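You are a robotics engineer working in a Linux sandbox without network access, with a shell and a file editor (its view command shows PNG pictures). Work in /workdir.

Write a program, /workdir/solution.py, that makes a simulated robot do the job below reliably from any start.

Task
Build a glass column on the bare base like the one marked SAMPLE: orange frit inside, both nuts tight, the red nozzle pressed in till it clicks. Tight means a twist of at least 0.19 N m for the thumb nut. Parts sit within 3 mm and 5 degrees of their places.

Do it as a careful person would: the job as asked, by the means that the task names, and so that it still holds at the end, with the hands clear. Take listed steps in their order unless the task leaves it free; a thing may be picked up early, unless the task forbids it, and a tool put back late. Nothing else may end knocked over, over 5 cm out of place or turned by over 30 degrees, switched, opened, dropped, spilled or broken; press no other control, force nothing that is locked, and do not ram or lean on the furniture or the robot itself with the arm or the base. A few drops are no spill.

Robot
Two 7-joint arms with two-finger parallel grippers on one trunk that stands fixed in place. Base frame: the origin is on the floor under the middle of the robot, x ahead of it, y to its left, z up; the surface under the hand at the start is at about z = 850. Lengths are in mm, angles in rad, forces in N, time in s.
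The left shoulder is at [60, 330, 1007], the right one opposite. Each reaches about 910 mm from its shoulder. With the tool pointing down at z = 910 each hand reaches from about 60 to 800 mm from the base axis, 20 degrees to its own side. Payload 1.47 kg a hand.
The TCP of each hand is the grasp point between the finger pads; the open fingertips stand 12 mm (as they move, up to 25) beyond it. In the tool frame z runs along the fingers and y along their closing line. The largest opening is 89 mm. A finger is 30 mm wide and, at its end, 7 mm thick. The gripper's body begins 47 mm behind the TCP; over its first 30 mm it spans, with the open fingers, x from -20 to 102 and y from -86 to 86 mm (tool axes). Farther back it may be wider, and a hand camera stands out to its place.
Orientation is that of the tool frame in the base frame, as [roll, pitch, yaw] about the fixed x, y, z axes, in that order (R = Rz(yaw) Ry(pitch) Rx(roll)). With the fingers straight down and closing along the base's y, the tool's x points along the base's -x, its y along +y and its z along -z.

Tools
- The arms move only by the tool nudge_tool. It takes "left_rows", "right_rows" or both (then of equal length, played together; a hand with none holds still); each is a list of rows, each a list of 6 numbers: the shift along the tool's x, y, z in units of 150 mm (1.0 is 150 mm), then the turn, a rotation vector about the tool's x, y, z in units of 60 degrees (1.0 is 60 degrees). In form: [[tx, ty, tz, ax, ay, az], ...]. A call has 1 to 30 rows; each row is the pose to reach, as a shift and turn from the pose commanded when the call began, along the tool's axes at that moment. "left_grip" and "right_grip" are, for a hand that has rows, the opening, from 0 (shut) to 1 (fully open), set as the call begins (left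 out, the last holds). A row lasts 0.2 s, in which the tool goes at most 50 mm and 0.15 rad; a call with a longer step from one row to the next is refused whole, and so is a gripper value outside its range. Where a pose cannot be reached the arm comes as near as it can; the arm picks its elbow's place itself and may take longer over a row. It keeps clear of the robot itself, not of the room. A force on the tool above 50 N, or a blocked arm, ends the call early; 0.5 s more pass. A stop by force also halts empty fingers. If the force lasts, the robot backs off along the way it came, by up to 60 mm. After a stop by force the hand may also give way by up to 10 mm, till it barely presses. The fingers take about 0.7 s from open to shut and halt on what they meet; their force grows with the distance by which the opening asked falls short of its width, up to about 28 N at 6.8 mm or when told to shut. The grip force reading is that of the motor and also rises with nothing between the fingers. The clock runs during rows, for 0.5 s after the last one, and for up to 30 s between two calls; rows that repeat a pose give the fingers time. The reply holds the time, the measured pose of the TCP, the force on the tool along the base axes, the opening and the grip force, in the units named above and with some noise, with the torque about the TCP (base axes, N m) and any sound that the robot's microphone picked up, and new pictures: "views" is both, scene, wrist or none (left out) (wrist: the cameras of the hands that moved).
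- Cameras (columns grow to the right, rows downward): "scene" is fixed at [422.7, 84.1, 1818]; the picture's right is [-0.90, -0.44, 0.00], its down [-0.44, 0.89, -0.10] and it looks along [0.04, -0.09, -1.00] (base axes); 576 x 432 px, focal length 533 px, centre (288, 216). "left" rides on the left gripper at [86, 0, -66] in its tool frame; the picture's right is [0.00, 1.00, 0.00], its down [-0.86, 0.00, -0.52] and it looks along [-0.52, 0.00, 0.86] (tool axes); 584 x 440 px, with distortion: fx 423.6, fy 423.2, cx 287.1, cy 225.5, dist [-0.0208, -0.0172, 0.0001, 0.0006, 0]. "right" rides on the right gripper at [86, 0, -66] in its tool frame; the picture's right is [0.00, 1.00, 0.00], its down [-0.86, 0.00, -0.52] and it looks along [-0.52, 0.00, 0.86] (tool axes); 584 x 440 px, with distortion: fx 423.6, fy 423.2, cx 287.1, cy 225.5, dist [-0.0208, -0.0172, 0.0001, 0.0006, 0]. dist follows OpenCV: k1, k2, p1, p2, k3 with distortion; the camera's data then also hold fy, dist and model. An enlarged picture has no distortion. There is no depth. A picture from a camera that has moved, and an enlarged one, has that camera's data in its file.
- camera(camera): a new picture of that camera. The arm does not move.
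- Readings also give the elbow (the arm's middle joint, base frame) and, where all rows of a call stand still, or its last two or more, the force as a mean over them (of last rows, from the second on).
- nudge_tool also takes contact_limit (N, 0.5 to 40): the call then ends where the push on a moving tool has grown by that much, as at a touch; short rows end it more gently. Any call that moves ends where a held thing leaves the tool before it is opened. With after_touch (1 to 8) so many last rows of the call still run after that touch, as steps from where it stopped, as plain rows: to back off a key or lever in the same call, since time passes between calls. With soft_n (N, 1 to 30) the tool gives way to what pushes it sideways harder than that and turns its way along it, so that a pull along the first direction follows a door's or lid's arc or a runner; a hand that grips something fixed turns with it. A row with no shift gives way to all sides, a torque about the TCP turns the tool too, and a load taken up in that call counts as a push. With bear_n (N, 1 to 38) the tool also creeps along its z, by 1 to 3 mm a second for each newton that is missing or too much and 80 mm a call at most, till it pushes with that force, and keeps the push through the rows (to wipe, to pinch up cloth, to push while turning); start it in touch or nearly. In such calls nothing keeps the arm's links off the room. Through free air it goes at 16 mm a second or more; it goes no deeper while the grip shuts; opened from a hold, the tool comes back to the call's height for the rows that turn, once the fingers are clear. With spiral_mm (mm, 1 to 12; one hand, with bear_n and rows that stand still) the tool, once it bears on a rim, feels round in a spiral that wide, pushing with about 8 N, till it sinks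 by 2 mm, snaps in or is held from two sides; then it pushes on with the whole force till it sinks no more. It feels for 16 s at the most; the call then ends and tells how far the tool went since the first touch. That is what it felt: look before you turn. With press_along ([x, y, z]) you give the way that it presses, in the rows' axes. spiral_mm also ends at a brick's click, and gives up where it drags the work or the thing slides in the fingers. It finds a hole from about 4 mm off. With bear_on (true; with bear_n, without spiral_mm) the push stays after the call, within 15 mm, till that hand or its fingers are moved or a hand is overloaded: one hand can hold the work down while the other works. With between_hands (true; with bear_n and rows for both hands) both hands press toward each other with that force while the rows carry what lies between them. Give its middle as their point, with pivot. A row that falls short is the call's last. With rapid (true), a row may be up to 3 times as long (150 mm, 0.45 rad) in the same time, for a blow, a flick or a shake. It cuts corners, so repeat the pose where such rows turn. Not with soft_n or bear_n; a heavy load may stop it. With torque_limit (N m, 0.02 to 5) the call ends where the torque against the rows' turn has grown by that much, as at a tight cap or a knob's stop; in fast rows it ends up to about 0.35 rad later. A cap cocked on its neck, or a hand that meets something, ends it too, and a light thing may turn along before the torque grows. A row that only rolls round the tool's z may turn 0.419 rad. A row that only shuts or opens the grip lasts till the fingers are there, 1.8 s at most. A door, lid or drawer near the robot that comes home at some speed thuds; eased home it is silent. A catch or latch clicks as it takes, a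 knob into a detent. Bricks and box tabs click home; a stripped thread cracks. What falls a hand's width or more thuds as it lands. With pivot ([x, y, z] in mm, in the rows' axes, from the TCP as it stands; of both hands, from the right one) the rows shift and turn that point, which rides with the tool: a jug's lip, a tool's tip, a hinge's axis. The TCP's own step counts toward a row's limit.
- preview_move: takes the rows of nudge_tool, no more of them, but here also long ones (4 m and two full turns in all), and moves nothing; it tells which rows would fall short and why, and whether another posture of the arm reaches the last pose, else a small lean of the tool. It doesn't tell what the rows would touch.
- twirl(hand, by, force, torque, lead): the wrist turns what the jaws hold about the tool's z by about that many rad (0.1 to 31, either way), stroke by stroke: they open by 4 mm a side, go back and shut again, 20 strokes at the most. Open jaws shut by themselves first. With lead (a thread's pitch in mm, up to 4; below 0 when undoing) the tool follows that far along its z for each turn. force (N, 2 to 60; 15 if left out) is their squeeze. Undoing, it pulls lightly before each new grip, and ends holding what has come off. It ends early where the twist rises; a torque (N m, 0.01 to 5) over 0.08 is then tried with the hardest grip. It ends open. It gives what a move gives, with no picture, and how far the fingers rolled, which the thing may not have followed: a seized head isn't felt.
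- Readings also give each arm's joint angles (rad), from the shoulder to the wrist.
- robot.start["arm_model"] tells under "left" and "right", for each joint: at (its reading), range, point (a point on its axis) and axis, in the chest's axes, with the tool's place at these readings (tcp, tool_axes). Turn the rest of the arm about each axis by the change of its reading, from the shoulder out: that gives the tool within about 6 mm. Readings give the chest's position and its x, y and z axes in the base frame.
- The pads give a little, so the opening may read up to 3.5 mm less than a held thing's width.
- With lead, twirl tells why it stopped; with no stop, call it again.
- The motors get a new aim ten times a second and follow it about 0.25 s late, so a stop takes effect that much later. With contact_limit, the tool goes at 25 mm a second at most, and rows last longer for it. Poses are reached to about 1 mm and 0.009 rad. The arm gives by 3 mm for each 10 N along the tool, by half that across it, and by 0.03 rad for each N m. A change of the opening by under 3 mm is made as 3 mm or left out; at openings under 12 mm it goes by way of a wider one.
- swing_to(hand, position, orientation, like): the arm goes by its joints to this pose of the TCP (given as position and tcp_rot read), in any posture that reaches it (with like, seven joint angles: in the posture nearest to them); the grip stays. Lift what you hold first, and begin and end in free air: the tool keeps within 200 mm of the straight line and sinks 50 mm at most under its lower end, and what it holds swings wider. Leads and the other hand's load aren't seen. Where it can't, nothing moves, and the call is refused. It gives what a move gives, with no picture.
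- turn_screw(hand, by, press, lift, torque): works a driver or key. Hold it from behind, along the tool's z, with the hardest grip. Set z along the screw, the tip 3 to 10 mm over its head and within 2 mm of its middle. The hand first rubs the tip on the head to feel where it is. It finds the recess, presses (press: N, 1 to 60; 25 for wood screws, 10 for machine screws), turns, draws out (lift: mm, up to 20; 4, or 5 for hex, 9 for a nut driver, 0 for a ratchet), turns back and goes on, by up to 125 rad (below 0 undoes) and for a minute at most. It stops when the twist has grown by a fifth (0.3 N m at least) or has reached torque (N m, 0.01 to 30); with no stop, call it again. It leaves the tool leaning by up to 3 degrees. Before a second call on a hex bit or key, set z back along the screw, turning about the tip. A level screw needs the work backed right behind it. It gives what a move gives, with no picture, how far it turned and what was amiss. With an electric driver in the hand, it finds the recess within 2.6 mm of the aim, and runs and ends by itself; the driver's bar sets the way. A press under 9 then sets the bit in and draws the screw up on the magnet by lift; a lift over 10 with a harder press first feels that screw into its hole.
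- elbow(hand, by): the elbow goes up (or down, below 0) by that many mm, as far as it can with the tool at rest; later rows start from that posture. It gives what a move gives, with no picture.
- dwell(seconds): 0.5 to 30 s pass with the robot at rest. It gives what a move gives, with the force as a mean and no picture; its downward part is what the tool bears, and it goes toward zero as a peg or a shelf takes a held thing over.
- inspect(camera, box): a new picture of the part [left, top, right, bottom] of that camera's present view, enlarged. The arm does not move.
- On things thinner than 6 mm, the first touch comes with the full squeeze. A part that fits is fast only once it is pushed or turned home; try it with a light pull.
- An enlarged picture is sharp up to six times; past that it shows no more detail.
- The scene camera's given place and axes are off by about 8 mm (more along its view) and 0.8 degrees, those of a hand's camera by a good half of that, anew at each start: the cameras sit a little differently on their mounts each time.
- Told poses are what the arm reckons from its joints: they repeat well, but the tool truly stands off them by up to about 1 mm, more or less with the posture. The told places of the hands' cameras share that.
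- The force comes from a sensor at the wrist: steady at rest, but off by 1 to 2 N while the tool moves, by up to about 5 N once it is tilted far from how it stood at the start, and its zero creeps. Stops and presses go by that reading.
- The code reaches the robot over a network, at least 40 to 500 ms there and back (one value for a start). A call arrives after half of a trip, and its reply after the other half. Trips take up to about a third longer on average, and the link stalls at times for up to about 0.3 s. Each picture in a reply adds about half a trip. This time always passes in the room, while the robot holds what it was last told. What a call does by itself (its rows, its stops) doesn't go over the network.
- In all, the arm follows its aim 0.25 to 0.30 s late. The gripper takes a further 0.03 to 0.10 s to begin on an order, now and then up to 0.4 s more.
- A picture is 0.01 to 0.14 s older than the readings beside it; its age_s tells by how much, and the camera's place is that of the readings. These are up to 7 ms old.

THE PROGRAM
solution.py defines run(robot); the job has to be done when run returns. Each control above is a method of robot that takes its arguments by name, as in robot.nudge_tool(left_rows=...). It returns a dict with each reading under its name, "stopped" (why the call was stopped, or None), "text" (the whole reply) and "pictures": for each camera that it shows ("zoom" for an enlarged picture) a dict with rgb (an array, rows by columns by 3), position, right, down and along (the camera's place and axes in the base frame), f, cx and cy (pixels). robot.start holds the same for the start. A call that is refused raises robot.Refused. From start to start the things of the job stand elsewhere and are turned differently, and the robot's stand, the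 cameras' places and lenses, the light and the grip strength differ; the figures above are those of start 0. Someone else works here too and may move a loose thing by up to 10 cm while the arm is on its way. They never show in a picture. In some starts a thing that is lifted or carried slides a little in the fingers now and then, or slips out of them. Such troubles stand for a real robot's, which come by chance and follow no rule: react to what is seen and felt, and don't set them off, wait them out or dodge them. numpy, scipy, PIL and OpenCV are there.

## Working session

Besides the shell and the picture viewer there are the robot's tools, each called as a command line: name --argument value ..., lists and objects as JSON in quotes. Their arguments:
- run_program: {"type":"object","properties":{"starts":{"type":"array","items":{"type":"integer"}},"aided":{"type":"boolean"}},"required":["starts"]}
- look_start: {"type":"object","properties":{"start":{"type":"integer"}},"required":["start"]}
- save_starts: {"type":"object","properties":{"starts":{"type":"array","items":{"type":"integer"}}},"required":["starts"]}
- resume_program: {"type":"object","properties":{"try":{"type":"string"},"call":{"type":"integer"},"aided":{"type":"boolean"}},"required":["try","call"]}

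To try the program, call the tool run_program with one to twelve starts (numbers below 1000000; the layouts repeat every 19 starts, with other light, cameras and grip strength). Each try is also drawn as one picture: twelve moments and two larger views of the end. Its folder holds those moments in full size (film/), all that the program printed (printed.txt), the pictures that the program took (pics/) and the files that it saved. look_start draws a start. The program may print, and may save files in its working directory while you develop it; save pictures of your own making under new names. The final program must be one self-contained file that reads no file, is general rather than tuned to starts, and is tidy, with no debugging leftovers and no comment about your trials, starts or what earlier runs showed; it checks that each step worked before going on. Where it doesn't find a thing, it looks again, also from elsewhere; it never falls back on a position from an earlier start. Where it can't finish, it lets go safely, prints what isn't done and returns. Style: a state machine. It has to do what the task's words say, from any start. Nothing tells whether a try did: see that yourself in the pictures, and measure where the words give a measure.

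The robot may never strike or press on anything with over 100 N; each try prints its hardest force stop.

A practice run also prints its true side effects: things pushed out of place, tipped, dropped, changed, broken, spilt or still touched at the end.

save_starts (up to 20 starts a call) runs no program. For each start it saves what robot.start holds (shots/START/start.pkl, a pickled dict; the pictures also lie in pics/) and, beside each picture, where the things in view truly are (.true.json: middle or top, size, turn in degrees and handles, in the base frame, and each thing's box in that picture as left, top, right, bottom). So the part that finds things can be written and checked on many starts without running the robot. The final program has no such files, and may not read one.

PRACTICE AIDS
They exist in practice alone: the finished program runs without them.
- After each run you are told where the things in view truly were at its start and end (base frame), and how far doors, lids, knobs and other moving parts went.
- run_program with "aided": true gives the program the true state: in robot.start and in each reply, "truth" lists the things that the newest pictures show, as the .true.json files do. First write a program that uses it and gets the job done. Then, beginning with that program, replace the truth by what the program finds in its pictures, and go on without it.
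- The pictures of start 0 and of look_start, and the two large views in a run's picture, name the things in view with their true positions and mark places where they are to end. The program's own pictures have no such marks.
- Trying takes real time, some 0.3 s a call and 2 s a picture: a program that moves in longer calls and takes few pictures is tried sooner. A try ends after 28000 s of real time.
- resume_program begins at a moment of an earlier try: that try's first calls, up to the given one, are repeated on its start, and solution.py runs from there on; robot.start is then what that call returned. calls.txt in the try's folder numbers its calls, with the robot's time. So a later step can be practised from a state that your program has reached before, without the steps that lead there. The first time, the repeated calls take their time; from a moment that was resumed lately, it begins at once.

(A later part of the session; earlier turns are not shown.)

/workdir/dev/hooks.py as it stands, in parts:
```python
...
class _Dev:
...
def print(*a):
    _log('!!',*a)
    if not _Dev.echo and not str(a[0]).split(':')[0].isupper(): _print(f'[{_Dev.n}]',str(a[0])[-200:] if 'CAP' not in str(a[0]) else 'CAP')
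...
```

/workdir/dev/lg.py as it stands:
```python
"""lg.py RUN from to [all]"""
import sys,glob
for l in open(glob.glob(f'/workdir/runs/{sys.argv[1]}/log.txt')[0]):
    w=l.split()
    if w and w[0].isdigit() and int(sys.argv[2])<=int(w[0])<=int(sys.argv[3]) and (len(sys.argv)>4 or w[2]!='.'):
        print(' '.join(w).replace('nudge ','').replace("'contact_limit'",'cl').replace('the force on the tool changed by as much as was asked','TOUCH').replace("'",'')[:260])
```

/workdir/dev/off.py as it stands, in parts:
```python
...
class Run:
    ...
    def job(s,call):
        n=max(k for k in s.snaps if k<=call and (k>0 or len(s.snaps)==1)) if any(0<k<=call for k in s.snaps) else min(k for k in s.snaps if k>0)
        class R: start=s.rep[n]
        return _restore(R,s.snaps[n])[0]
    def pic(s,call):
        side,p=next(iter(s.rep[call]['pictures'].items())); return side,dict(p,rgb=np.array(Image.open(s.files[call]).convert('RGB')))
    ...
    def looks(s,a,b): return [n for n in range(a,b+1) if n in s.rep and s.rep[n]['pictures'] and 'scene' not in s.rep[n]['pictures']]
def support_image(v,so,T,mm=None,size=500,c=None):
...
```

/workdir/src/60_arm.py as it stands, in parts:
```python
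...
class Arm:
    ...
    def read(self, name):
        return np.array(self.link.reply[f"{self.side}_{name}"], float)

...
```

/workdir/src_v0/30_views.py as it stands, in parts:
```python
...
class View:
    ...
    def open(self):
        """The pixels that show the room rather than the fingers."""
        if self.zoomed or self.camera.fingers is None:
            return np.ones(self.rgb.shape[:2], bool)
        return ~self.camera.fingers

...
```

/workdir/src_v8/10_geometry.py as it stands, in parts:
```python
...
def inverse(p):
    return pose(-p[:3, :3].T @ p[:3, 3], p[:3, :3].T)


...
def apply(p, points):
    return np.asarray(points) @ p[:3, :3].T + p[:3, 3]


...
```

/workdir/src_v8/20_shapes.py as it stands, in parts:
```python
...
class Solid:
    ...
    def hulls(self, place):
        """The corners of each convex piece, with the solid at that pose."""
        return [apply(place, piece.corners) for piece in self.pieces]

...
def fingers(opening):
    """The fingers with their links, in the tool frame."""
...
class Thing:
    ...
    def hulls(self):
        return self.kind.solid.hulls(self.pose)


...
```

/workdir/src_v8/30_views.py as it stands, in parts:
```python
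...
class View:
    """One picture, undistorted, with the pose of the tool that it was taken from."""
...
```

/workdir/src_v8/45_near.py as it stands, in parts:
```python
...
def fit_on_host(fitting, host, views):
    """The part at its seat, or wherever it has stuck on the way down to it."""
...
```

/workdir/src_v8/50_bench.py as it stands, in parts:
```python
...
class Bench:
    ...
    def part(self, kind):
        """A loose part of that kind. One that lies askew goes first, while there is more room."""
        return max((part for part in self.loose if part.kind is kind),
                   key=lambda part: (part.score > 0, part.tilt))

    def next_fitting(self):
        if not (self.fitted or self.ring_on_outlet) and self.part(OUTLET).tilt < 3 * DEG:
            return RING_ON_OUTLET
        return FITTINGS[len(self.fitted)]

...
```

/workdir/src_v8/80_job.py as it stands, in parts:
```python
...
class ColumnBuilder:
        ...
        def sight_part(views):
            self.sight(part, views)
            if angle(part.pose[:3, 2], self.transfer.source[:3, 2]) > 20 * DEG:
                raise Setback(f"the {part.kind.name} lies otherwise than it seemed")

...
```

```bash
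cd /workdir; cp dev/final_a.py solution.py; python3 dev/lg.py 046_start137 76 170 | grep -v -e PLAN | cut -c1-150 | head -24; echo; python3 dev/lg.py 046_start129 64 215 | grep -v -e PLAN -e RECOVER -e 'part outlet' | cut -c1-150 | head -40
```

```text
76 158 hand seal ring [-0.1 -0.5 21. ] moved [-0. -0.1 -0. ] pitch 0.1 s 0.57 err [-0.1 -0.1 -0.1] ttilt 2
76 158 part outlet block [ 626.2 -131.2 866. ] tilt 0.0 s 0.57 raw 0.57 err [ 0.2 -0.2 -0. ] ttilt 0
85 172 CHECK 0
91 183 part outlet block [ 626.5 -131.4 866. ] tilt 0.0 s 0.58 raw 0.58 err [ 0.5 0.6 -0. ] ttilt 0
91 183 check seal ring [ 626.8 -131.4 870.1] tilt 0.0 s 0.68 off [-0.3 -0.2 0.1] err [-0.2 -0.4 0.1] ttilt 0
91 183 plan right outlet block direct pitch 0 [ 0. -0. 16.6]
91 183 PICK 0
94 192 part outlet block [ 626.7 -131.3 866. ] tilt 0.0 s 0.70 raw 0.70 err [ 0.7 0.7 -0. ] ttilt 0
97 200 part outlet block [ 626.5 -131.1 866. ] tilt 0.0 s 0.69 raw 0.69 err [ 0.5 0.9 -0. ] ttilt 0
101 209 !! PICK: the right hand was stopped in row 4 (right hand): the held thing left the tool; the commanded pose is now the measured one
101 209 RECOVER 0
103 213 hand outlet block [ 0.2 0. 17.1] moved [0. 0. 0.3] pitch -0.2 s 0.11 err [ -3.7 -3.4 174.2] ttilt 0
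103 213 !! RECOVER: the outlet block is not in the fingers
103 213 RECOVER 0
103 213 SEARCH 0
152 287 base 5 base [412.2 56.6 856.9] tilt 0.1 s 0.54 yaw 88.6 err [ 1.2 -0.4 -0.1] ttilt 0
152 287 stock level 850.0 edge 345 | base [412.2 56.6 856.9] tilt 0.1 s 0.54 | base [ 600.8 -320.9 855.9] tilt 0.0 s 0.63 | parts board [551.2 164.3 8
152 287 plan right outlet block direct pitch 0 [ 0. -0. 16.6]
152 287 PICK 0
156 323 part outlet block [ 630.8 -127.5 866. ] tilt 0.0 s 0.69 raw 0.69 err [ 0.8 0.5 -0. ] ttilt 0
159 331 part outlet block [ 630.5 -127.2 866. ] tilt 0.0 s 0.68 raw 0.68 err [ 0.5 0.8 -0. ] ttilt 0
164 341 hand outlet block [-0.4 0. 16.5] moved [0. 0. 0.1] pitch -0.7 s 0.69 err [1. 1. 0.] ttilt 0
164 341 plan right outlet block direct pitch 1 [-0.4 0. 16.5]
164 341 INSERT 0

64 127 part seal ring [607.3 197.8 868.7] tilt 0.0 s 0.00 raw 0.12 err [70.3 -5.2 -1.3] ttilt 0
64 127 !! PICK: the seal ring is not where it was
65 130 SEARCH 0
113 199 base 6 base [ 610.3 -125.5 856.5] tilt 0.0 s 0.54 yaw 88.0 err [ 0.3 0.5 -0.5] ttilt 0
113 199 stock level 849.7 edge 410 | base [ 610.3 -125.5 856.5] tilt 0.0 s 0.54 | base [ 649.9 -270.2 855.2] tilt 0.0 s 0.57 | parts board [544.5 172.
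113 199 plan right seal ring direct pitch 20 [-11.3 0. 23.4]
113 199 PICK 0
117 231 part seal ring [536.3 202.3 868.4] tilt 0.0 s 0.84 raw 0.84 err [-0.7 -0.7 -1.6] ttilt 0
120 239 part seal ring [536.3 202.1 868.4] tilt 0.0 s 0.86 raw 0.86 err [-0.7 -0.9 -1.6] ttilt 0
125 247 hand seal ring [-12. -0. 23.1] moved [ 0.1 -0. -0.5] pitch -0.4 s 0.67 err [ 0.1 -0.6 -0.8] ttilt 0
125 247 plan right seal ring direct pitch 20 [-12. -0. 23.1]
125 247 INSERT 0
134 265 hand seal ring [-11.9 -0.1 24. ] moved [ 0.1 -0. 0.9] pitch 1.0 s 0.56 err [-0.9 0.5 -0.7] ttilt 17
138 276 hand seal ring [-11.9 -0.1 23.9] moved [ 0. -0.1 -0.1] pitch 0.4 s 0.61 err [ 0.1 0.1 -1.1] ttilt 2
144 288 CHECK 0
152 298 check seal ring [ 468.7 -288.8 870. ] tilt 0.0 s 0.67 off [-0.2 0.1 0.2] err [-0.3 0.2 -0. ] ttilt 0
152 298 plan right outlet block direct pitch 0 [ 0. -0. 16.6]
152 298 PICK 0
165 324 hand outlet block [-0. -0.1 16.8] moved [ 0. -0.1 0.1] pitch 0.1 s 0.61 err [ 0.1 -0.3 -0.7] ttilt 0
165 324 plan right outlet block direct pitch -0 [-0. -0.1 16.8]
165 324 INSERT 0
166 326 !! INSERT: the right hand was stopped in row 2 (right hand): the held thing left the tool; the commanded pose is now the measured one
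167 327 hand outlet block [-0. -0.1 17.1] moved [ 0. -0. 0.2] pitch -0.2 s 0.11 err [12.2 5.5 54.6] ttilt 0
168 330 SEARCH 0
208 390 base 6 base [ 610.4 -125.8 855.7] tilt 0.0 s 0.51 yaw -92.1 err [ 0.4 0.2 -1.3] ttilt 0
208 390 stock level 849.7 edge 410 | base [ 610.4 -125.8 855.7] tilt 0.0 s 0.51 | base [ 649.8 -270.7 856.3] tilt 0.0 s 0.59 | parts board [544. 172.9
208 390 plan right outlet block direct pitch 0 [ 0. -0. 16.6]
208 390 PICK 0
```

```bash
cd /workdir; cat > /tmp/c.py <<'E'
exec(open('/workdir/dev/off.py').read())
import json
R=Run('046_start137'); j=R.job(85)
def V(name,opening):
    p=json.load(open(f'/workdir/runs/045_start137/pics/{name}.json')); p['rgb']=np.array(Image.open(f'/workdir/runs/045_start137/pics/{name}.png').convert('RGB'))
    side=name.split('_')[1]; arm=j.arms[side=='right']
    n=[c for c in R.looks(1,100) if side in R.rep[c]['pictures']][0]; a=View(R.pic(n)[1],arm.camera); off=apply(inverse(a.tool),R.rep[n][side+'_position'])
    return View(p,arm.camera,apply(View(p,arm.camera).tool,off),fingers(opening).hulls(np.eye(4)))
E
cat > /tmp/t.py <<'E'
exec(open('/tmp/c.py').read())
_Dev.echo=True
vs=[V('106_right',89),V('109_right',89)]; h=j.host; j.bench.sight_part(h,vs); s=fit_on_host(j.fitting,h.pose,vs)
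j.part.pose=s.pose; j.part.score=s.score; j.placed=False
print(j.bench.next_fitting().kind.name)
Image.fromarray(np.hstack([support_image(v,t.kind.solid,t.pose,size=360) for t in (h,s) for v in vs])).save('/workdir/v/a.png')
E
python3 /tmp/t.py; sed -n 93,104p runs/045_start137/calls.txt
```

```text
93 189.3 s swing_to
94 191.8 s swing_to
95 193.6 s nudge_tool
96 194.4 s nudge_tool
97 195.9 s swing_to
98 197.4 s swing_to
99 198.2 s nudge_tool
100 199.9 s swing_to
101 200.7 s nudge_tool
102 202.1 s swing_to
103 203.3 s swing_to
104 204.1 s nudge_toolTraceback (most recent call last):
  File "/tmp/t.py", line 1, in <module>
    exec(open('/tmp/c.py').read())
    ~~~~^^^^^^^^^^^^^^^^^^^^^^^^^^
  File "<string>", line 1, in <module>
  File "<string>", line 2, in <module>
  File "<string>", line 4, in <module>
  File "/workdir/dev/sheet.py", line 3, in <module>
    F=sorted(glob.glob(f'/workdir/runs/{sys.argv[1]}/pics/*.png'),key=lambda f:int(f.split('/')[-1].split('_')[0]))
                                        ~~~~~~~~^^^
IndexError: list index out of range
```

View /workdir/v/a.png

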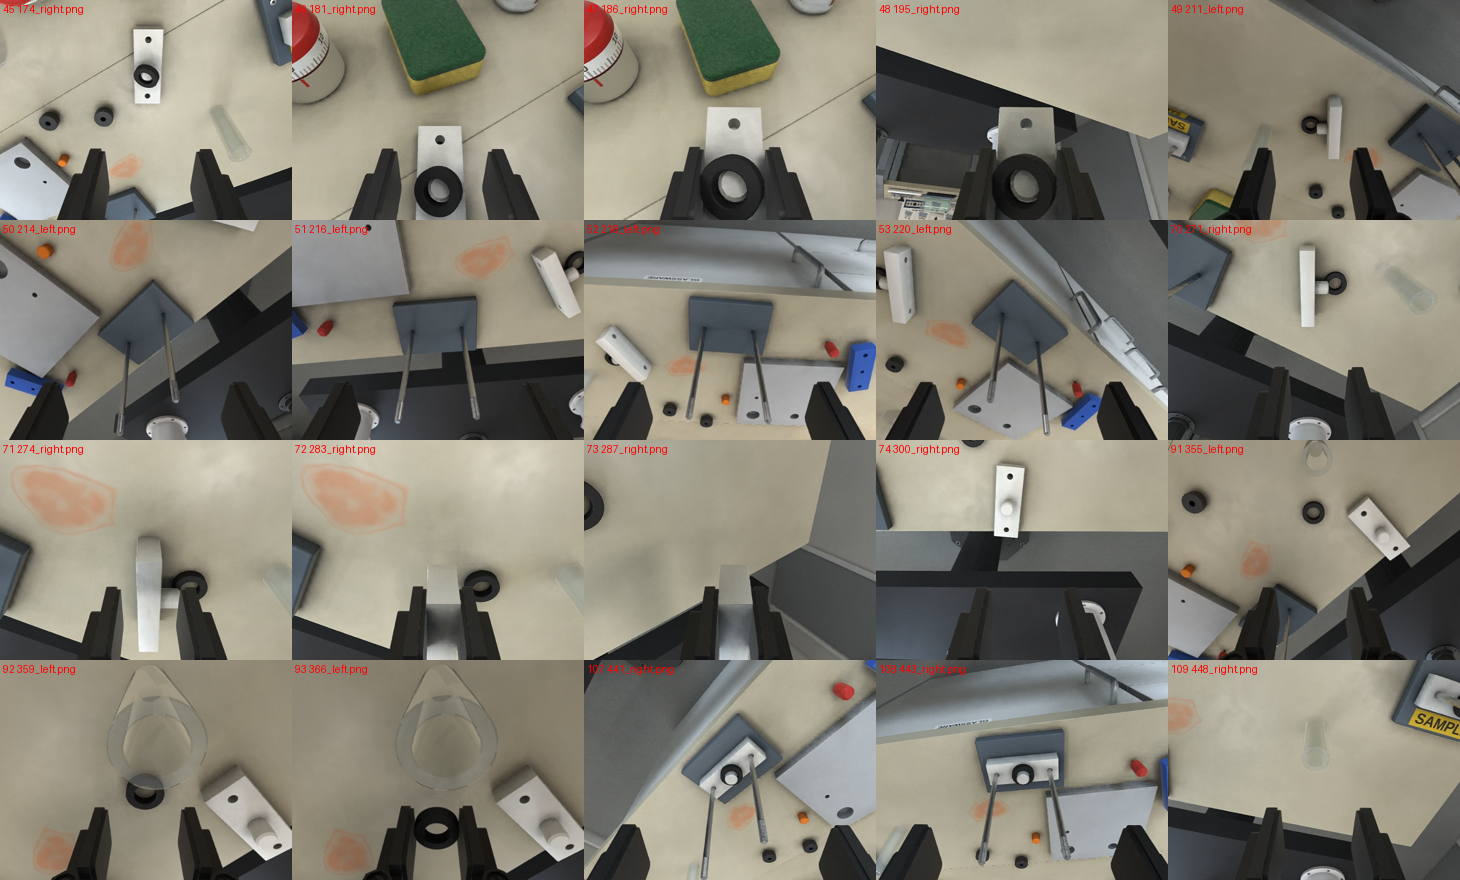

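```bash
cd /workdir; mv dev/sheet.py dev/contact.py; cat > dev/sheet.py <<'E'
import numpy as np
from PIL import Image
def sheet(ims,name='/workdir/v/a.png',cols=4):
    ims=[Image.fromarray(i) if isinstance(i,np.ndarray) else i for i in ims]; w,h=ims[0].size
    o=Image.new('RGB',(w*min(cols,len(ims)),h*-(-len(ims)//cols)))
    for k,i in enumerate(ims): o.paste(i,(k%cols*w,k//cols*h))
    o.save(name)
E
sed -n 4p dev/common.py; cat runs/045_start137/pics/106_right.json | tr -d ' \n' | cut -c1-500; echo; python3 /tmp/t.py
```

```text
from sheet import sheet
{"position":[557.3,-276.9,1127.2],"right":[-0.9057,0.4239,-0.0003],"down":[0.3507,0.7497,0.5612],"along":[0.2382,0.5081,-0.8277],"f":423.6,"cx":287.1,"cy":225.5,"fy":423.2,"dist":[-0.0208,-0.0172,0.0001,0.0006,0],"model":"radial","age_s":0.027}

  0     0  part outlet block [ 634.3 -128.1  848.4] tilt 180.0 s 0.58 raw 0.58 
  0     0  check seal ring [ 630.1 -134.   832.6] tilt 59.6 s 0.41 off [ 0.6 -7.3 11.7] 
outlet block
```

```bash
cd /workdir; cmp solution.py dev/final_a.py && echo same; wc -l solution.py; ls src; ls tries 2>/dev/null | tail -5; ls
```

```text
same
2196 solution.py
10_geometry.py
20_shapes.py
30_views.py
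35_find.py
40_calib.py
45_near.py
50_bench.py
60_arm.py
70_plan.py
80_job.py
dev
mont.py
pics
runs
shots
solution.py
src
src_v0
src_v1
src_v2
src_v3
src_v4
src_v5
src_v6
src_v7
src_v8
start0
tab.py
v
```

```bash
cd /workdir; wc -l src/*; cat src/80_job.py
```

```text
   116 src/10_geometry.py
   265 src/20_shapes.py
   249 src/30_views.py
   201 src/35_find.py
    98 src/40_calib.py
    81 src/45_near.py
   213 src/50_bench.py
   295 src/60_arm.py
   160 src/70_plan.py
   518 src/80_job.py
  2196 total


# ---------------------------------------------------------------------------
# The job.
# ---------------------------------------------------------------------------

# Where each hand looks in a survey: so far behind the bench's edge and out to its own side,
# toward that azimuth and down at that elevation.
SURVEY = ((170, 80, 0, 58), (160, 260, 55, 60), (140, 400, 75, 66), (150, 260, 115, 68),
          (280, 240, 180, 86), (280, 30, 205, 88), (130, 110, 240, 74), (170, 120, 290, 58))
MOST_ATTEMPTS = 12      # at any one step
HELD_PUSH = 19.0        # N; a harder push makes the nozzle slide in the fingers
FIRM_PUSH = 27.0        # N; more than any push fit needs
SNUG_TWIST = 0.12       # N m; too little to spin the base on the bench


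class State(enum.Enum):
    """Each state is carried out by the method of ColumnBuilder that bears its name."""
    SURVEY = enum.auto()
    PLAN = enum.auto()
    SEARCH = enum.auto()
    PICK = enum.auto()
    SET_DOWN = enum.auto()
    INSERT = enum.auto()
    CHECK = enum.auto()
    SCREW = enum.auto()
    TIGHTEN = enum.auto()
    PRESS = enum.auto()
    RECOVER = enum.auto()
    FINISH = enum.auto()
    DONE = enum.auto()


class ColumnBuilder:
    def __init__(self, robot):
        self.link, self.bench = Link(robot), Bench()
        self.arms = [Arm(self.link, side, self.bench) for side in ("left", "right")]
        self.arm = self.arms[0]     # the one at work; the other is parked
        self.fitting = self.part = self.planner = self.transfer = None
        self.placed = False         # the part is on its host, but not yet known to be home
        self.calibrated = self.nuts_tight = self.pressed = self.clicked = False
        self.attempts = 0
        self.insertions = 0         # tried with the present grip

    def run(self):
        state = State.SURVEY
        while state is not State.DONE:
            state = self.step(state)

    def step(self, state):
        try:
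            return getattr(self, state.name.lower())()
        except (Setback, ValueError) as setback:    # a fit fails where the pictures show too little
            print(f"{state.name}: {setback}")
            self.bench.mishaps.append(self.arm.pose)
            self.attempts += 1
            return State.RECOVER if self.attempts < MOST_ATTEMPTS else State.FINISH

    # ----- What the states share -----

    @property
    def host(self):
        return self.bench.host(self.fitting)

    @property
    def holding(self):
        return any(arm.load for arm in self.arms)

    def use(self, arm):
        for other in self.arms:
            if other is not arm:
                other.park()
        self.arm = arm
        return arm

    def look_over_bench(self, arm):
        """Pictures of the arm's half of the bench, from other places at each new attempt."""
        self.use(arm)
        views = []
        for ahead, aside, azimuth, elevation in SURVEY:
            target = np.array([self.bench.near_edge + ahead, arm.sign * aside, self.bench.level])
            target += min(self.attempts, 2) * 20 * heading(2.4 * self.attempts)
            arm.travel(looking(target, 410 if elevation > 80 else 430,
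                               arm.sign * azimuth * DEG, elevation * DEG))
            views.append(arm.look())
        return views

    def easiest(self, choices, drawback=lambda tool: 0):
        """Of several lists of tool poses, the arm and the list that strain the least."""
        def cost(choice):
            arm, tools = choice
            rolling = abs(arm.reach.posture(tools[0]) - arm.posture)[-1]
            return (sum(arm.reach.strain(tool) + drawback(tool) for tool in tools)
                    + 0.5 * rolling + 6 * (arm is not self.arm))

        arm, tools = min(itertools.product(self.arms, choices), key=cost)
        if cost((arm, tools)) == np.inf:
            raise Setback("the column is out of reach")
        return self.use(arm), tools

    def look_at_host(self, level, from_elsewhere=False):
        """Two pictures of that level over the host, from a side where nothing is in the way."""
        def drawback(tool):
            eye, last_eye = ((place @ MOUNT)[:3, 3] for place in (tool, self.arm.pose))
            return 15 * others.hides(target, eye) + 8 * (from_elsewhere and length(eye - last_eye) < 110)

        others = self.bench.relief(without=[self.host, self.part])
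        target = apply(self.host.pose, level * Z)
        across = azimuth_of(self.host.pose[:3, 1])
        distance = (self.bench.skyline.ceiling + 85 - target[2]) / np.sin(56 * DEG)
        arm, tools = self.easiest(
            [[looking(target, max(distance, 190), across + (side + skew + aside) * DEG, 56 * DEG, roll)
              for aside in (-20, 20)]
             for side, skew, roll in lattice((0, 180), (0, -25, 25), np.arange(4) * np.pi / 2)],
            drawback)
        views = []
        for tool in tools:
            arm.travel(tool)
            if arm.opening < 70:
                arm.grip(FULL_OPENING)
            views.append(arm.look())
        self.sight(self.host, views)
        return views

    def sight(self, thing, views):
        if thing is self.bench.base:
            self.bench.sight_base(views)
        else:
            self.bench.sight_part(thing, views)
        if not thing.score:
            raise Setback(f"the {thing.kind.name} is not where it was")

    def sight_load(self, view):
        """Measure how the part sits in the fingers."""
        arm, kind = self.arm, self.arm.load.kind
        arm.load = fit_in_hand(arm.load, view)
        if kind is RING:
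            held = convincing(arm.load) or arm.read("grasp_force") > 0.8
        else:
            held = arm.opening > arm.load.width - 3.5
        if not held:
            if arm.read("grasp_force") > 2:     # something is still caught in the fingers
                self.lay_aside()
            else:                               # it may have fallen into its place
                self.placed = length(flat(self.off_seat())) < 8
            arm.load = None
            raise Setback(f"the {kind.name} is not in the fingers")

    def let_go(self):
        arm = self.arm
        self.part.pose = arm.pose @ arm.load.pose
        arm.grip(self.planner.roomy_opening(arm, arm.load, arm.pose))
        arm.load = None
        arm.creep(arm.reach.eased(backed_off(arm.pose)))
        arm.rise()

    def lay_aside(self):
        """Lower the part onto the roomiest spot, just as it is held."""
        arm = self.arm
        tool = shifted(arm.pose, self.planner.free_spots[0] - apply(arm.pose, arm.load.middle))
        arm.travel(tool)
        arm.feel(pose(tool[:3, 3], arm.pose[:3, :3]))
        self.let_go()

    def over_seat(self, height):
        """The tool pose that holds the part so high over its seat."""
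        part = shifted(self.bench.seat(self.fitting), height * Z) @ self.transfer.goal
        return part @ inverse(self.arm.load.pose)

    def off_seat(self):
        return apply(self.arm.pose, self.arm.load.middle) - self.bench.seat(self.fitting)[:3, 3]

    def height_over_seat(self):
        return self.off_seat()[2]

    def lower_to(self, height, force):
        self.arm.feel(shifted(self.arm.pose, (height - self.height_over_seat()) * Z), force)

    def ensure_insertable(self):
        if self.planner.insert_cost(self.arm, self.arm.load, self.over_seat(0)) == np.inf:
            raise Setback(f"the {self.part.kind.name} has shifted too far in the fingers")

    def slide_on(self):
        """Lower the part along what guides it, feeling round where it sticks. Tells whether it is on."""
        arm, fitting = self.arm, self.fitting
        arm.settle(self.over_seat(fitting.entry + 4))
        idle_force = arm.force
        arm.feel(self.over_seat(fitting.entry - 5))
        if self.height_over_seat() > fitting.entry - 2.5 and fitting.kind is NUT:
            self.lower_to(fitting.entry - 6, 6)
        if self.height_over_seat() > fitting.entry - 2.5:
            arm.bear(6, spiral_mm=3)
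        for force in (4, 6):
            if self.height_over_seat() > fitting.release + 1.5:
                self.lower_to(fitting.release or -2.5, force)
        if self.height_over_seat() > fitting.slide + 1:
            arm.bear(6, spiral_mm=2)
        on = self.height_over_seat() <= fitting.slide + 1
        arm.relax(idle_force)
        if on and length(flat(self.off_seat())) > 4:    # the host has been dragged along
            self.host.pose = shifted(self.host.pose, 0.7 * flat(self.off_seat()))
        return on

    def plug_in(self):
        """Push the nozzle into its port. Tells whether it is in.

        Feeling round would tip it in the fingers, so it is lifted and set down a little aside instead.
        """
        arm, above = self.arm, self.fitting.entry + 4
        for miss in range(10):
            self.ensure_insertable()
            arm.settle(shifted(self.over_seat(above), 0.9 * np.sqrt(miss) * heading(2.4 * miss)))
            idle_force = arm.force
            arm.feel(shifted(arm.pose, -9 * Z))
            self.press_till_click(idle_force, HELD_PUSH, self.over_seat(-2.5)[2, 3])
            arm.relax(idle_force)
            if self.clicked:
                return True
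            self.sight_load(arm.look())
            if self.height_over_seat() < 4.5 and angle((arm.pose @ arm.load.pose)[:3, 2], Z) < 7 * DEG:
                return True
            arm.shift((above + 2 - self.height_over_seat()) * Z)
            self.sight_load(arm.look())
        return False

    def press_till_click(self, idle_force, hardest, lowest):
        """Push down in small steps, giving way sideways."""
        self.link.heard = ""
        for _ in range(25):
            push = self.arm.force - idle_force
            if self.link.heard_click or push[2] > hardest or self.arm.pose[2, 3] < lowest:
                break
            self.arm.shift(GIVE[0] * flat(push) - 1.2 * Z)
        self.clicked |= self.link.heard_click

    def reach_round_nut(self, middle, tip_level, sense=1):
        """Set open fingers round a nut on the column, rolled back to leave room for turning."""
        position = apply(self.bench.base.pose, middle) + (tip_level + tip_reach(NUT.width)) * Z
        arm, _ = self.easiest([[hanging(position, azimuth * DEG)] for azimuth in range(-90, 91, 45)])
        tool = hanging(position, azimuth_of(position - arm.reach.shoulder) + 1.3 * sense)
        arm.travel(tool)
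        arm.grip(NUT.width + 11)
        arm.creep(tool)
        arm.settle(tool)
        return arm

    def turn_nut(self, side, sense):
        """Give a nut one stroke, pressing down so that the base stays. Tells whether it resisted."""
        arm = self.reach_round_nut(side * ROD_X * X + NUT_HOME * Z, -1, sense)
        idle_force, idle_twist = arm.force, arm.read("wrist_torque")[2]
        arm.grip(0)
        arm.bear(8)
        twist = arm.read("wrist_torque")[2] - idle_twist
        arm.nudge([turning(sense * 0.07 * row * Z) for row in range(1, 31)],
                  bear_n=8, torque_limit=float(max(TIGHT_TWIST - sense * twist, SNUG_TWIST)))
        resisted = "torque" in (self.link.reply["stopped"] or "")
        arm.relax(idle_force)
        arm.grip(NUT.width + 11)
        arm.rise()
        return resisted

    # ----- The states -----

    def survey(self):
        for arm in self.arms:
            arm.park()
            arm.grip(FULL_OPENING)
        picture = self.link.robot.camera(camera="scene")["pictures"]["scene"]
        self.bench.near_edge = sighted_edge(picture, self.bench.level)
        views_by_hand = [self.look_over_bench(arm) for arm in self.arms]
        calibrate(self.bench, views_by_hand, [arm.opening for arm in self.arms])
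        self.calibrated = True
        self.bench.take_stock(sum(views_by_hand, []))
        self.bench.map_clutter(sum(views_by_hand, []))
        return State.PLAN

    def search(self):
        """Look the whole bench over again, since something has been moved or has fallen."""
        views = [view for arm in self.arms for view in self.look_over_bench(arm)]
        self.bench.take_stock(views, [self.part] if self.holding or self.placed else [])
        self.bench.map_clutter(views)
        if self.missing():
            raise Setback(f"the {self.missing().kind.name} is nowhere to be seen")
        return State.PLAN

    def missing(self):
        """A thing that the next step needs and whose place is not known."""
        needed = [self.bench.base, self.host]
        if not (self.holding or self.placed):
            needed.append(self.bench.part(self.fitting.kind))
        return next((thing for thing in needed if not thing.score), None)

    def plan(self):
        bench = self.bench
        if len(bench.fitted) == len(FITTINGS) or self.attempts >= MOST_ATTEMPTS:
            return State.FINISH
        if not (self.holding or self.placed):
            self.fitting = bench.next_fitting()
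            self.part = bench.part(self.fitting.kind)
            self.placed = self.part.kind is RING and bench.ring_on_outlet
        if self.missing():
            return State.SEARCH
        if self.fitting.kind is NOZZLE and not self.nuts_tight:
            return State.TIGHTEN
        if self.placed:
            return State.CHECK
        self.planner = Planner(bench, self.arms, self.part, self.fitting)
        bench.skyline = self.planner.relief
        self.transfer = self.planner.choose(regrip=self.holding and self.insertions >= 2)
        if not self.transfer:
            self.part.score = 0.0
            raise Setback(f"there is no safe way to move the {self.part.kind.name}")
        if not self.holding:
            return State.PICK
        if self.transfer.direct:
            self.transfer.goal = inverse(bench.seat(self.fitting)) @ self.transfer.goal
            return State.INSERT
        return State.SET_DOWN

    def pick(self):
        arm, load, part = self.use(self.transfer.arm), self.transfer.load, self.part
        part.pose = self.transfer.source

        def over_part(distance):
            return backed_off(part.pose @ inverse(load.pose), distance)

        def sight_part(views):
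            self.sight(part, views)
            if angle(part.pose[:3, 2], self.transfer.source[:3, 2]) > 20 * DEG:
                raise Setback(f"the {part.kind.name} lies otherwise than it seemed")

        arm.travel(overlooking(over_part(0), part.middle))
        arm.grip(self.planner.roomy_opening(arm, load, over_part(0)))
        views = [arm.look()]
        sight_part(views)
        arm.travel(over_part(HOVER))
        arm.creep(over_part(HOVER))
        sight_part(views + [arm.look()])
        fingertips = apply(over_part(0), fingers(round(load.width)).corners)[:, 2].min()
        arm.settle(over_part(min(np.vstack(part.hulls())[:, 2].max() - fingertips + 4, HOVER)))
        arm.feel(over_part(0))
        if arm.pose[2, 3] > over_part(2.5)[2, 3]:
            raise Setback(f"the fingers met something beside the {part.kind.name}")
        arm.grip(load.width - part.kind.squeeze)
        off = apply(inverse(arm.pose), part.middle) - load.middle
        arm.load = dataclasses.replace(load, pose=shifted(load.pose, off * (X + Z)))
        part.score, self.insertions = 0.0, 0
        arm.creep(shifted(arm.pose, HOVER * Z))
        self.sight_load(arm.look())
        return State.PLAN

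    def set_down(self):
        """Put the part on a free spot, from which it can be taken in a better way."""
        arm = self.use(self.transfer.arm)
        arm.travel(self.transfer.goal @ inverse(arm.load.pose))
        self.sight_load(arm.look())
        tool = self.transfer.goal @ inverse(arm.load.pose)
        if self.planner.set_down_cost(arm, arm.load, tool) == np.inf:
            raise Setback(f"the {self.part.kind.name} has shifted too far in the fingers")
        arm.travel(tool)
        arm.creep(shifted(tool, 8 * Z))
        arm.feel(shifted(tool, -3 * Z))
        self.let_go()
        self.part.score = 1.0
        self.attempts += 1
        return State.PLAN

    def insert(self):
        arm, fitting = self.use(self.transfer.arm), self.fitting
        self.insertions += 1
        self.pressed = False
        views = []
        for side in (-1, 1):
            tool = overlooking(self.over_seat(0), self.bench.seat(fitting)[:3, 3] + fitting.entry * Z)
            arm.travel(shifted(tool, 45 * side * tool[:3, 1]))
            views.append(arm.look())
        self.sight_load(views[-1])
        self.sight(self.host, views)
        self.ensure_insertable()
        arm.travel(self.over_seat(fitting.entry + 10))
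        arm.creep(self.over_seat(fitting.entry + 10))
        views.insert(0, arm.look())
        self.sight_load(views[0])
        self.sight(self.host, views)
        if not (self.plug_in() if fitting.kind is NOZZLE else self.slide_on()):
            raise Setback(f"the {fitting.kind.name} does not go onto its seat")
        self.placed = True
        self.let_go()
        return State.CHECK

    def check(self):
        """See whether the part sits in its place."""
        bench, fitting, part = self.bench, self.fitting, self.part
        for from_elsewhere in (False, True):
            views = self.look_at_host(fitting.seat[2], from_elsewhere)
            seen = fit_on_host(fitting, self.host.pose, views)
            if convincing(seen):
                break
        part.pose, part.score = seen.pose, 0.0
        off = apply(inverse(self.host.pose), seen.middle) - fitting.seat
        in_line = convincing(seen) and length(flat(off)) < 3 and seen.tilt < 27 * DEG
        if part.kind is NUT:
            home = fitting.seat[2] + off[2] < NUT_HOME + 3.2
            if in_line and not home and off[2] < 3:
                return State.SCREW
        elif part.kind is RING:     # on the column, the tube takes it the rest of the way
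            home = off[2] < 4 or self.host is bench.base
        else:
            home = abs(off[2]) < 2.5 and seen.tilt < 5 * DEG and (self.clicked or part.kind is not NOZZLE)
        if part.kind in (RING, NOZZLE) and in_line and not (home or self.pressed):
            return State.PRESS
        self.placed = False
        if part.kind is RING:
            bench.ring_on_outlet = in_line and home
        if not (in_line and home):
            part.score = seen.score * convincing(seen)
            raise Setback(f"the {part.kind.name} does not sit in its place")
        if self.host is bench.base:
            bench.fitted.append(fitting)
            bench.loose.remove(part)
            bench.mishaps, self.attempts = [], 0
        return State.PLAN

    def screw(self):
        """Run a nut down, but not quite: one nut alone would tip the block under it."""
        base, seat = self.bench.base, self.fitting.seat
        height = apply(inverse(base.pose), self.part.middle)[2]
        height = seat[2] if height > seat[2] - 0.8 else height - 1
        self.attempts += 1
        for _ in range(2):
            to_go = 2 * np.pi * (height - NUT_HOME - 0.6) / THREAD_PITCH
            if to_go < 1:
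                break
            arm = self.reach_round_nut(flat(seat) + height * Z, -3)
            before = arm.pose
            self.link.call("twirl", hand=arm.side, by=float(min(to_go, 17)), lead=THREAD_PITCH,
                           torque=SNUG_TWIST)
            base.pose = shifted(base.pose, 0.7 * flat(step_between(before, arm.pose)[:3]))    # it is dragged
            height -= THREAD_PITCH * self.link.reply["fingers rolled"] / (2 * np.pi)
            if self.link.reply["stopped"]:
                if height > NUT_HOME + 1.5 and self.bench.fitted[-1].kind is NUT:
                    for _ in range(3):      # the other nut has tipped the block against this one
                        self.turn_nut(-np.sign(seat[0]), -1)
                break
        self.arm.rise()
        return State.PLAN

    def tighten(self):
        """Turn the nuts in turns until both have resisted twice."""
        resisted = 0
        for stroke in range(30):
            if stroke % 6 == 5:
                self.look_at_host(NUT_HOME)
            resisted = resisted + 1 if self.turn_nut((-1) ** stroke, 1) else 0
            if resisted == 4:
                self.look_at_host(NUT_HOME)
                self.nuts_tight, self.attempts = True, 0
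                return State.PLAN
        raise Setback("the thumb nuts do not get tight")

    def press(self):
        """Push a part home with the fingertips: shut on the nozzle, astride the spigot on the ring."""
        kind, seat = self.part.kind, self.bench.seat(self.fitting)
        opening = 19 if kind is RING else 0
        top = apply(seat, kind.solid.corners[:, 2].max() * Z)
        proud = np.vstack(self.part.hulls())[:, 2].max() - top[2]
        others = self.bench.relief(without=[self.host, self.part])
        self.pressed = True
        arm, [tool] = self.easiest(
            [[hanging(top + tip_reach(opening) * Z, azimuth * DEG)] for azimuth in range(0, 360, 30)],
            lambda tool: others.crowding(apply(tool, hand(opening).skin)))
        arm.grip(opening)
        arm.travel(shifted(tool, (proud + 15) * Z))
        arm.settle(shifted(tool, (proud + 5) * Z))
        idle_force = arm.force
        arm.feel(shifted(tool, -2 * Z), 6)
        if kind is NOZZLE:
            self.press_till_click(idle_force, FIRM_PUSH, tool[2, 3] - 5)
            for radius in (2, 3.5):     # rocking frees one that has stuck askew
                if not self.link.heard_click and arm.pose[2, 3] > tool[2, 3] - 5:
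                    arm.bear(18, [radius * min(row, 29 - row, 6) / 6 * heading(row / 2) for row in range(30)])
            self.clicked |= self.link.heard_click
        elif arm.pose[2, 3] > tool[2, 3] + 3:
            arm.bear(8, spiral_mm=2)
            arm.feel(shifted(arm.pose, (tool[2, 3] - 2 - arm.pose[2, 3]) * Z), 6)
        arm.relax(idle_force)
        arm.shift(20 * Z)
        return State.PLAN

    def recover(self):
        """Get into free air and see whether the part is still held."""
        self.arm.rise()
        if self.arm.load:
            self.sight_load(self.arm.look())
        elif self.part in self.bench.loose and not self.part.score and self.attempts % 4 == 0:
            self.placed = True      # a part that keeps being missed may be in its place after all
        return State.PLAN if self.calibrated else State.SURVEY

    def finish(self):
        """Put down what is still held, take the hands away and tell what is not done."""
        with contextlib.suppress(Setback):
            self.transfer = self.holding and self.planner.to_bench([])
            if self.transfer:
                self.set_down()
        with contextlib.suppress(Setback):
            if self.holding:
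                self.lay_aside()
        for arm in self.arms:
            with contextlib.suppress(Setback):
                arm.park()
        undone = [f"{fitting.kind.name} not fitted" for fitting in FITTINGS[len(self.bench.fitted):]]
        undone += [] if self.nuts_tight else ["nuts not tight"]
        print(f"Not done: {', '.join(undone)}." if undone else "The column is built.")
        return State.DONE


def run(robot):
    ColumnBuilder(robot).run()
```

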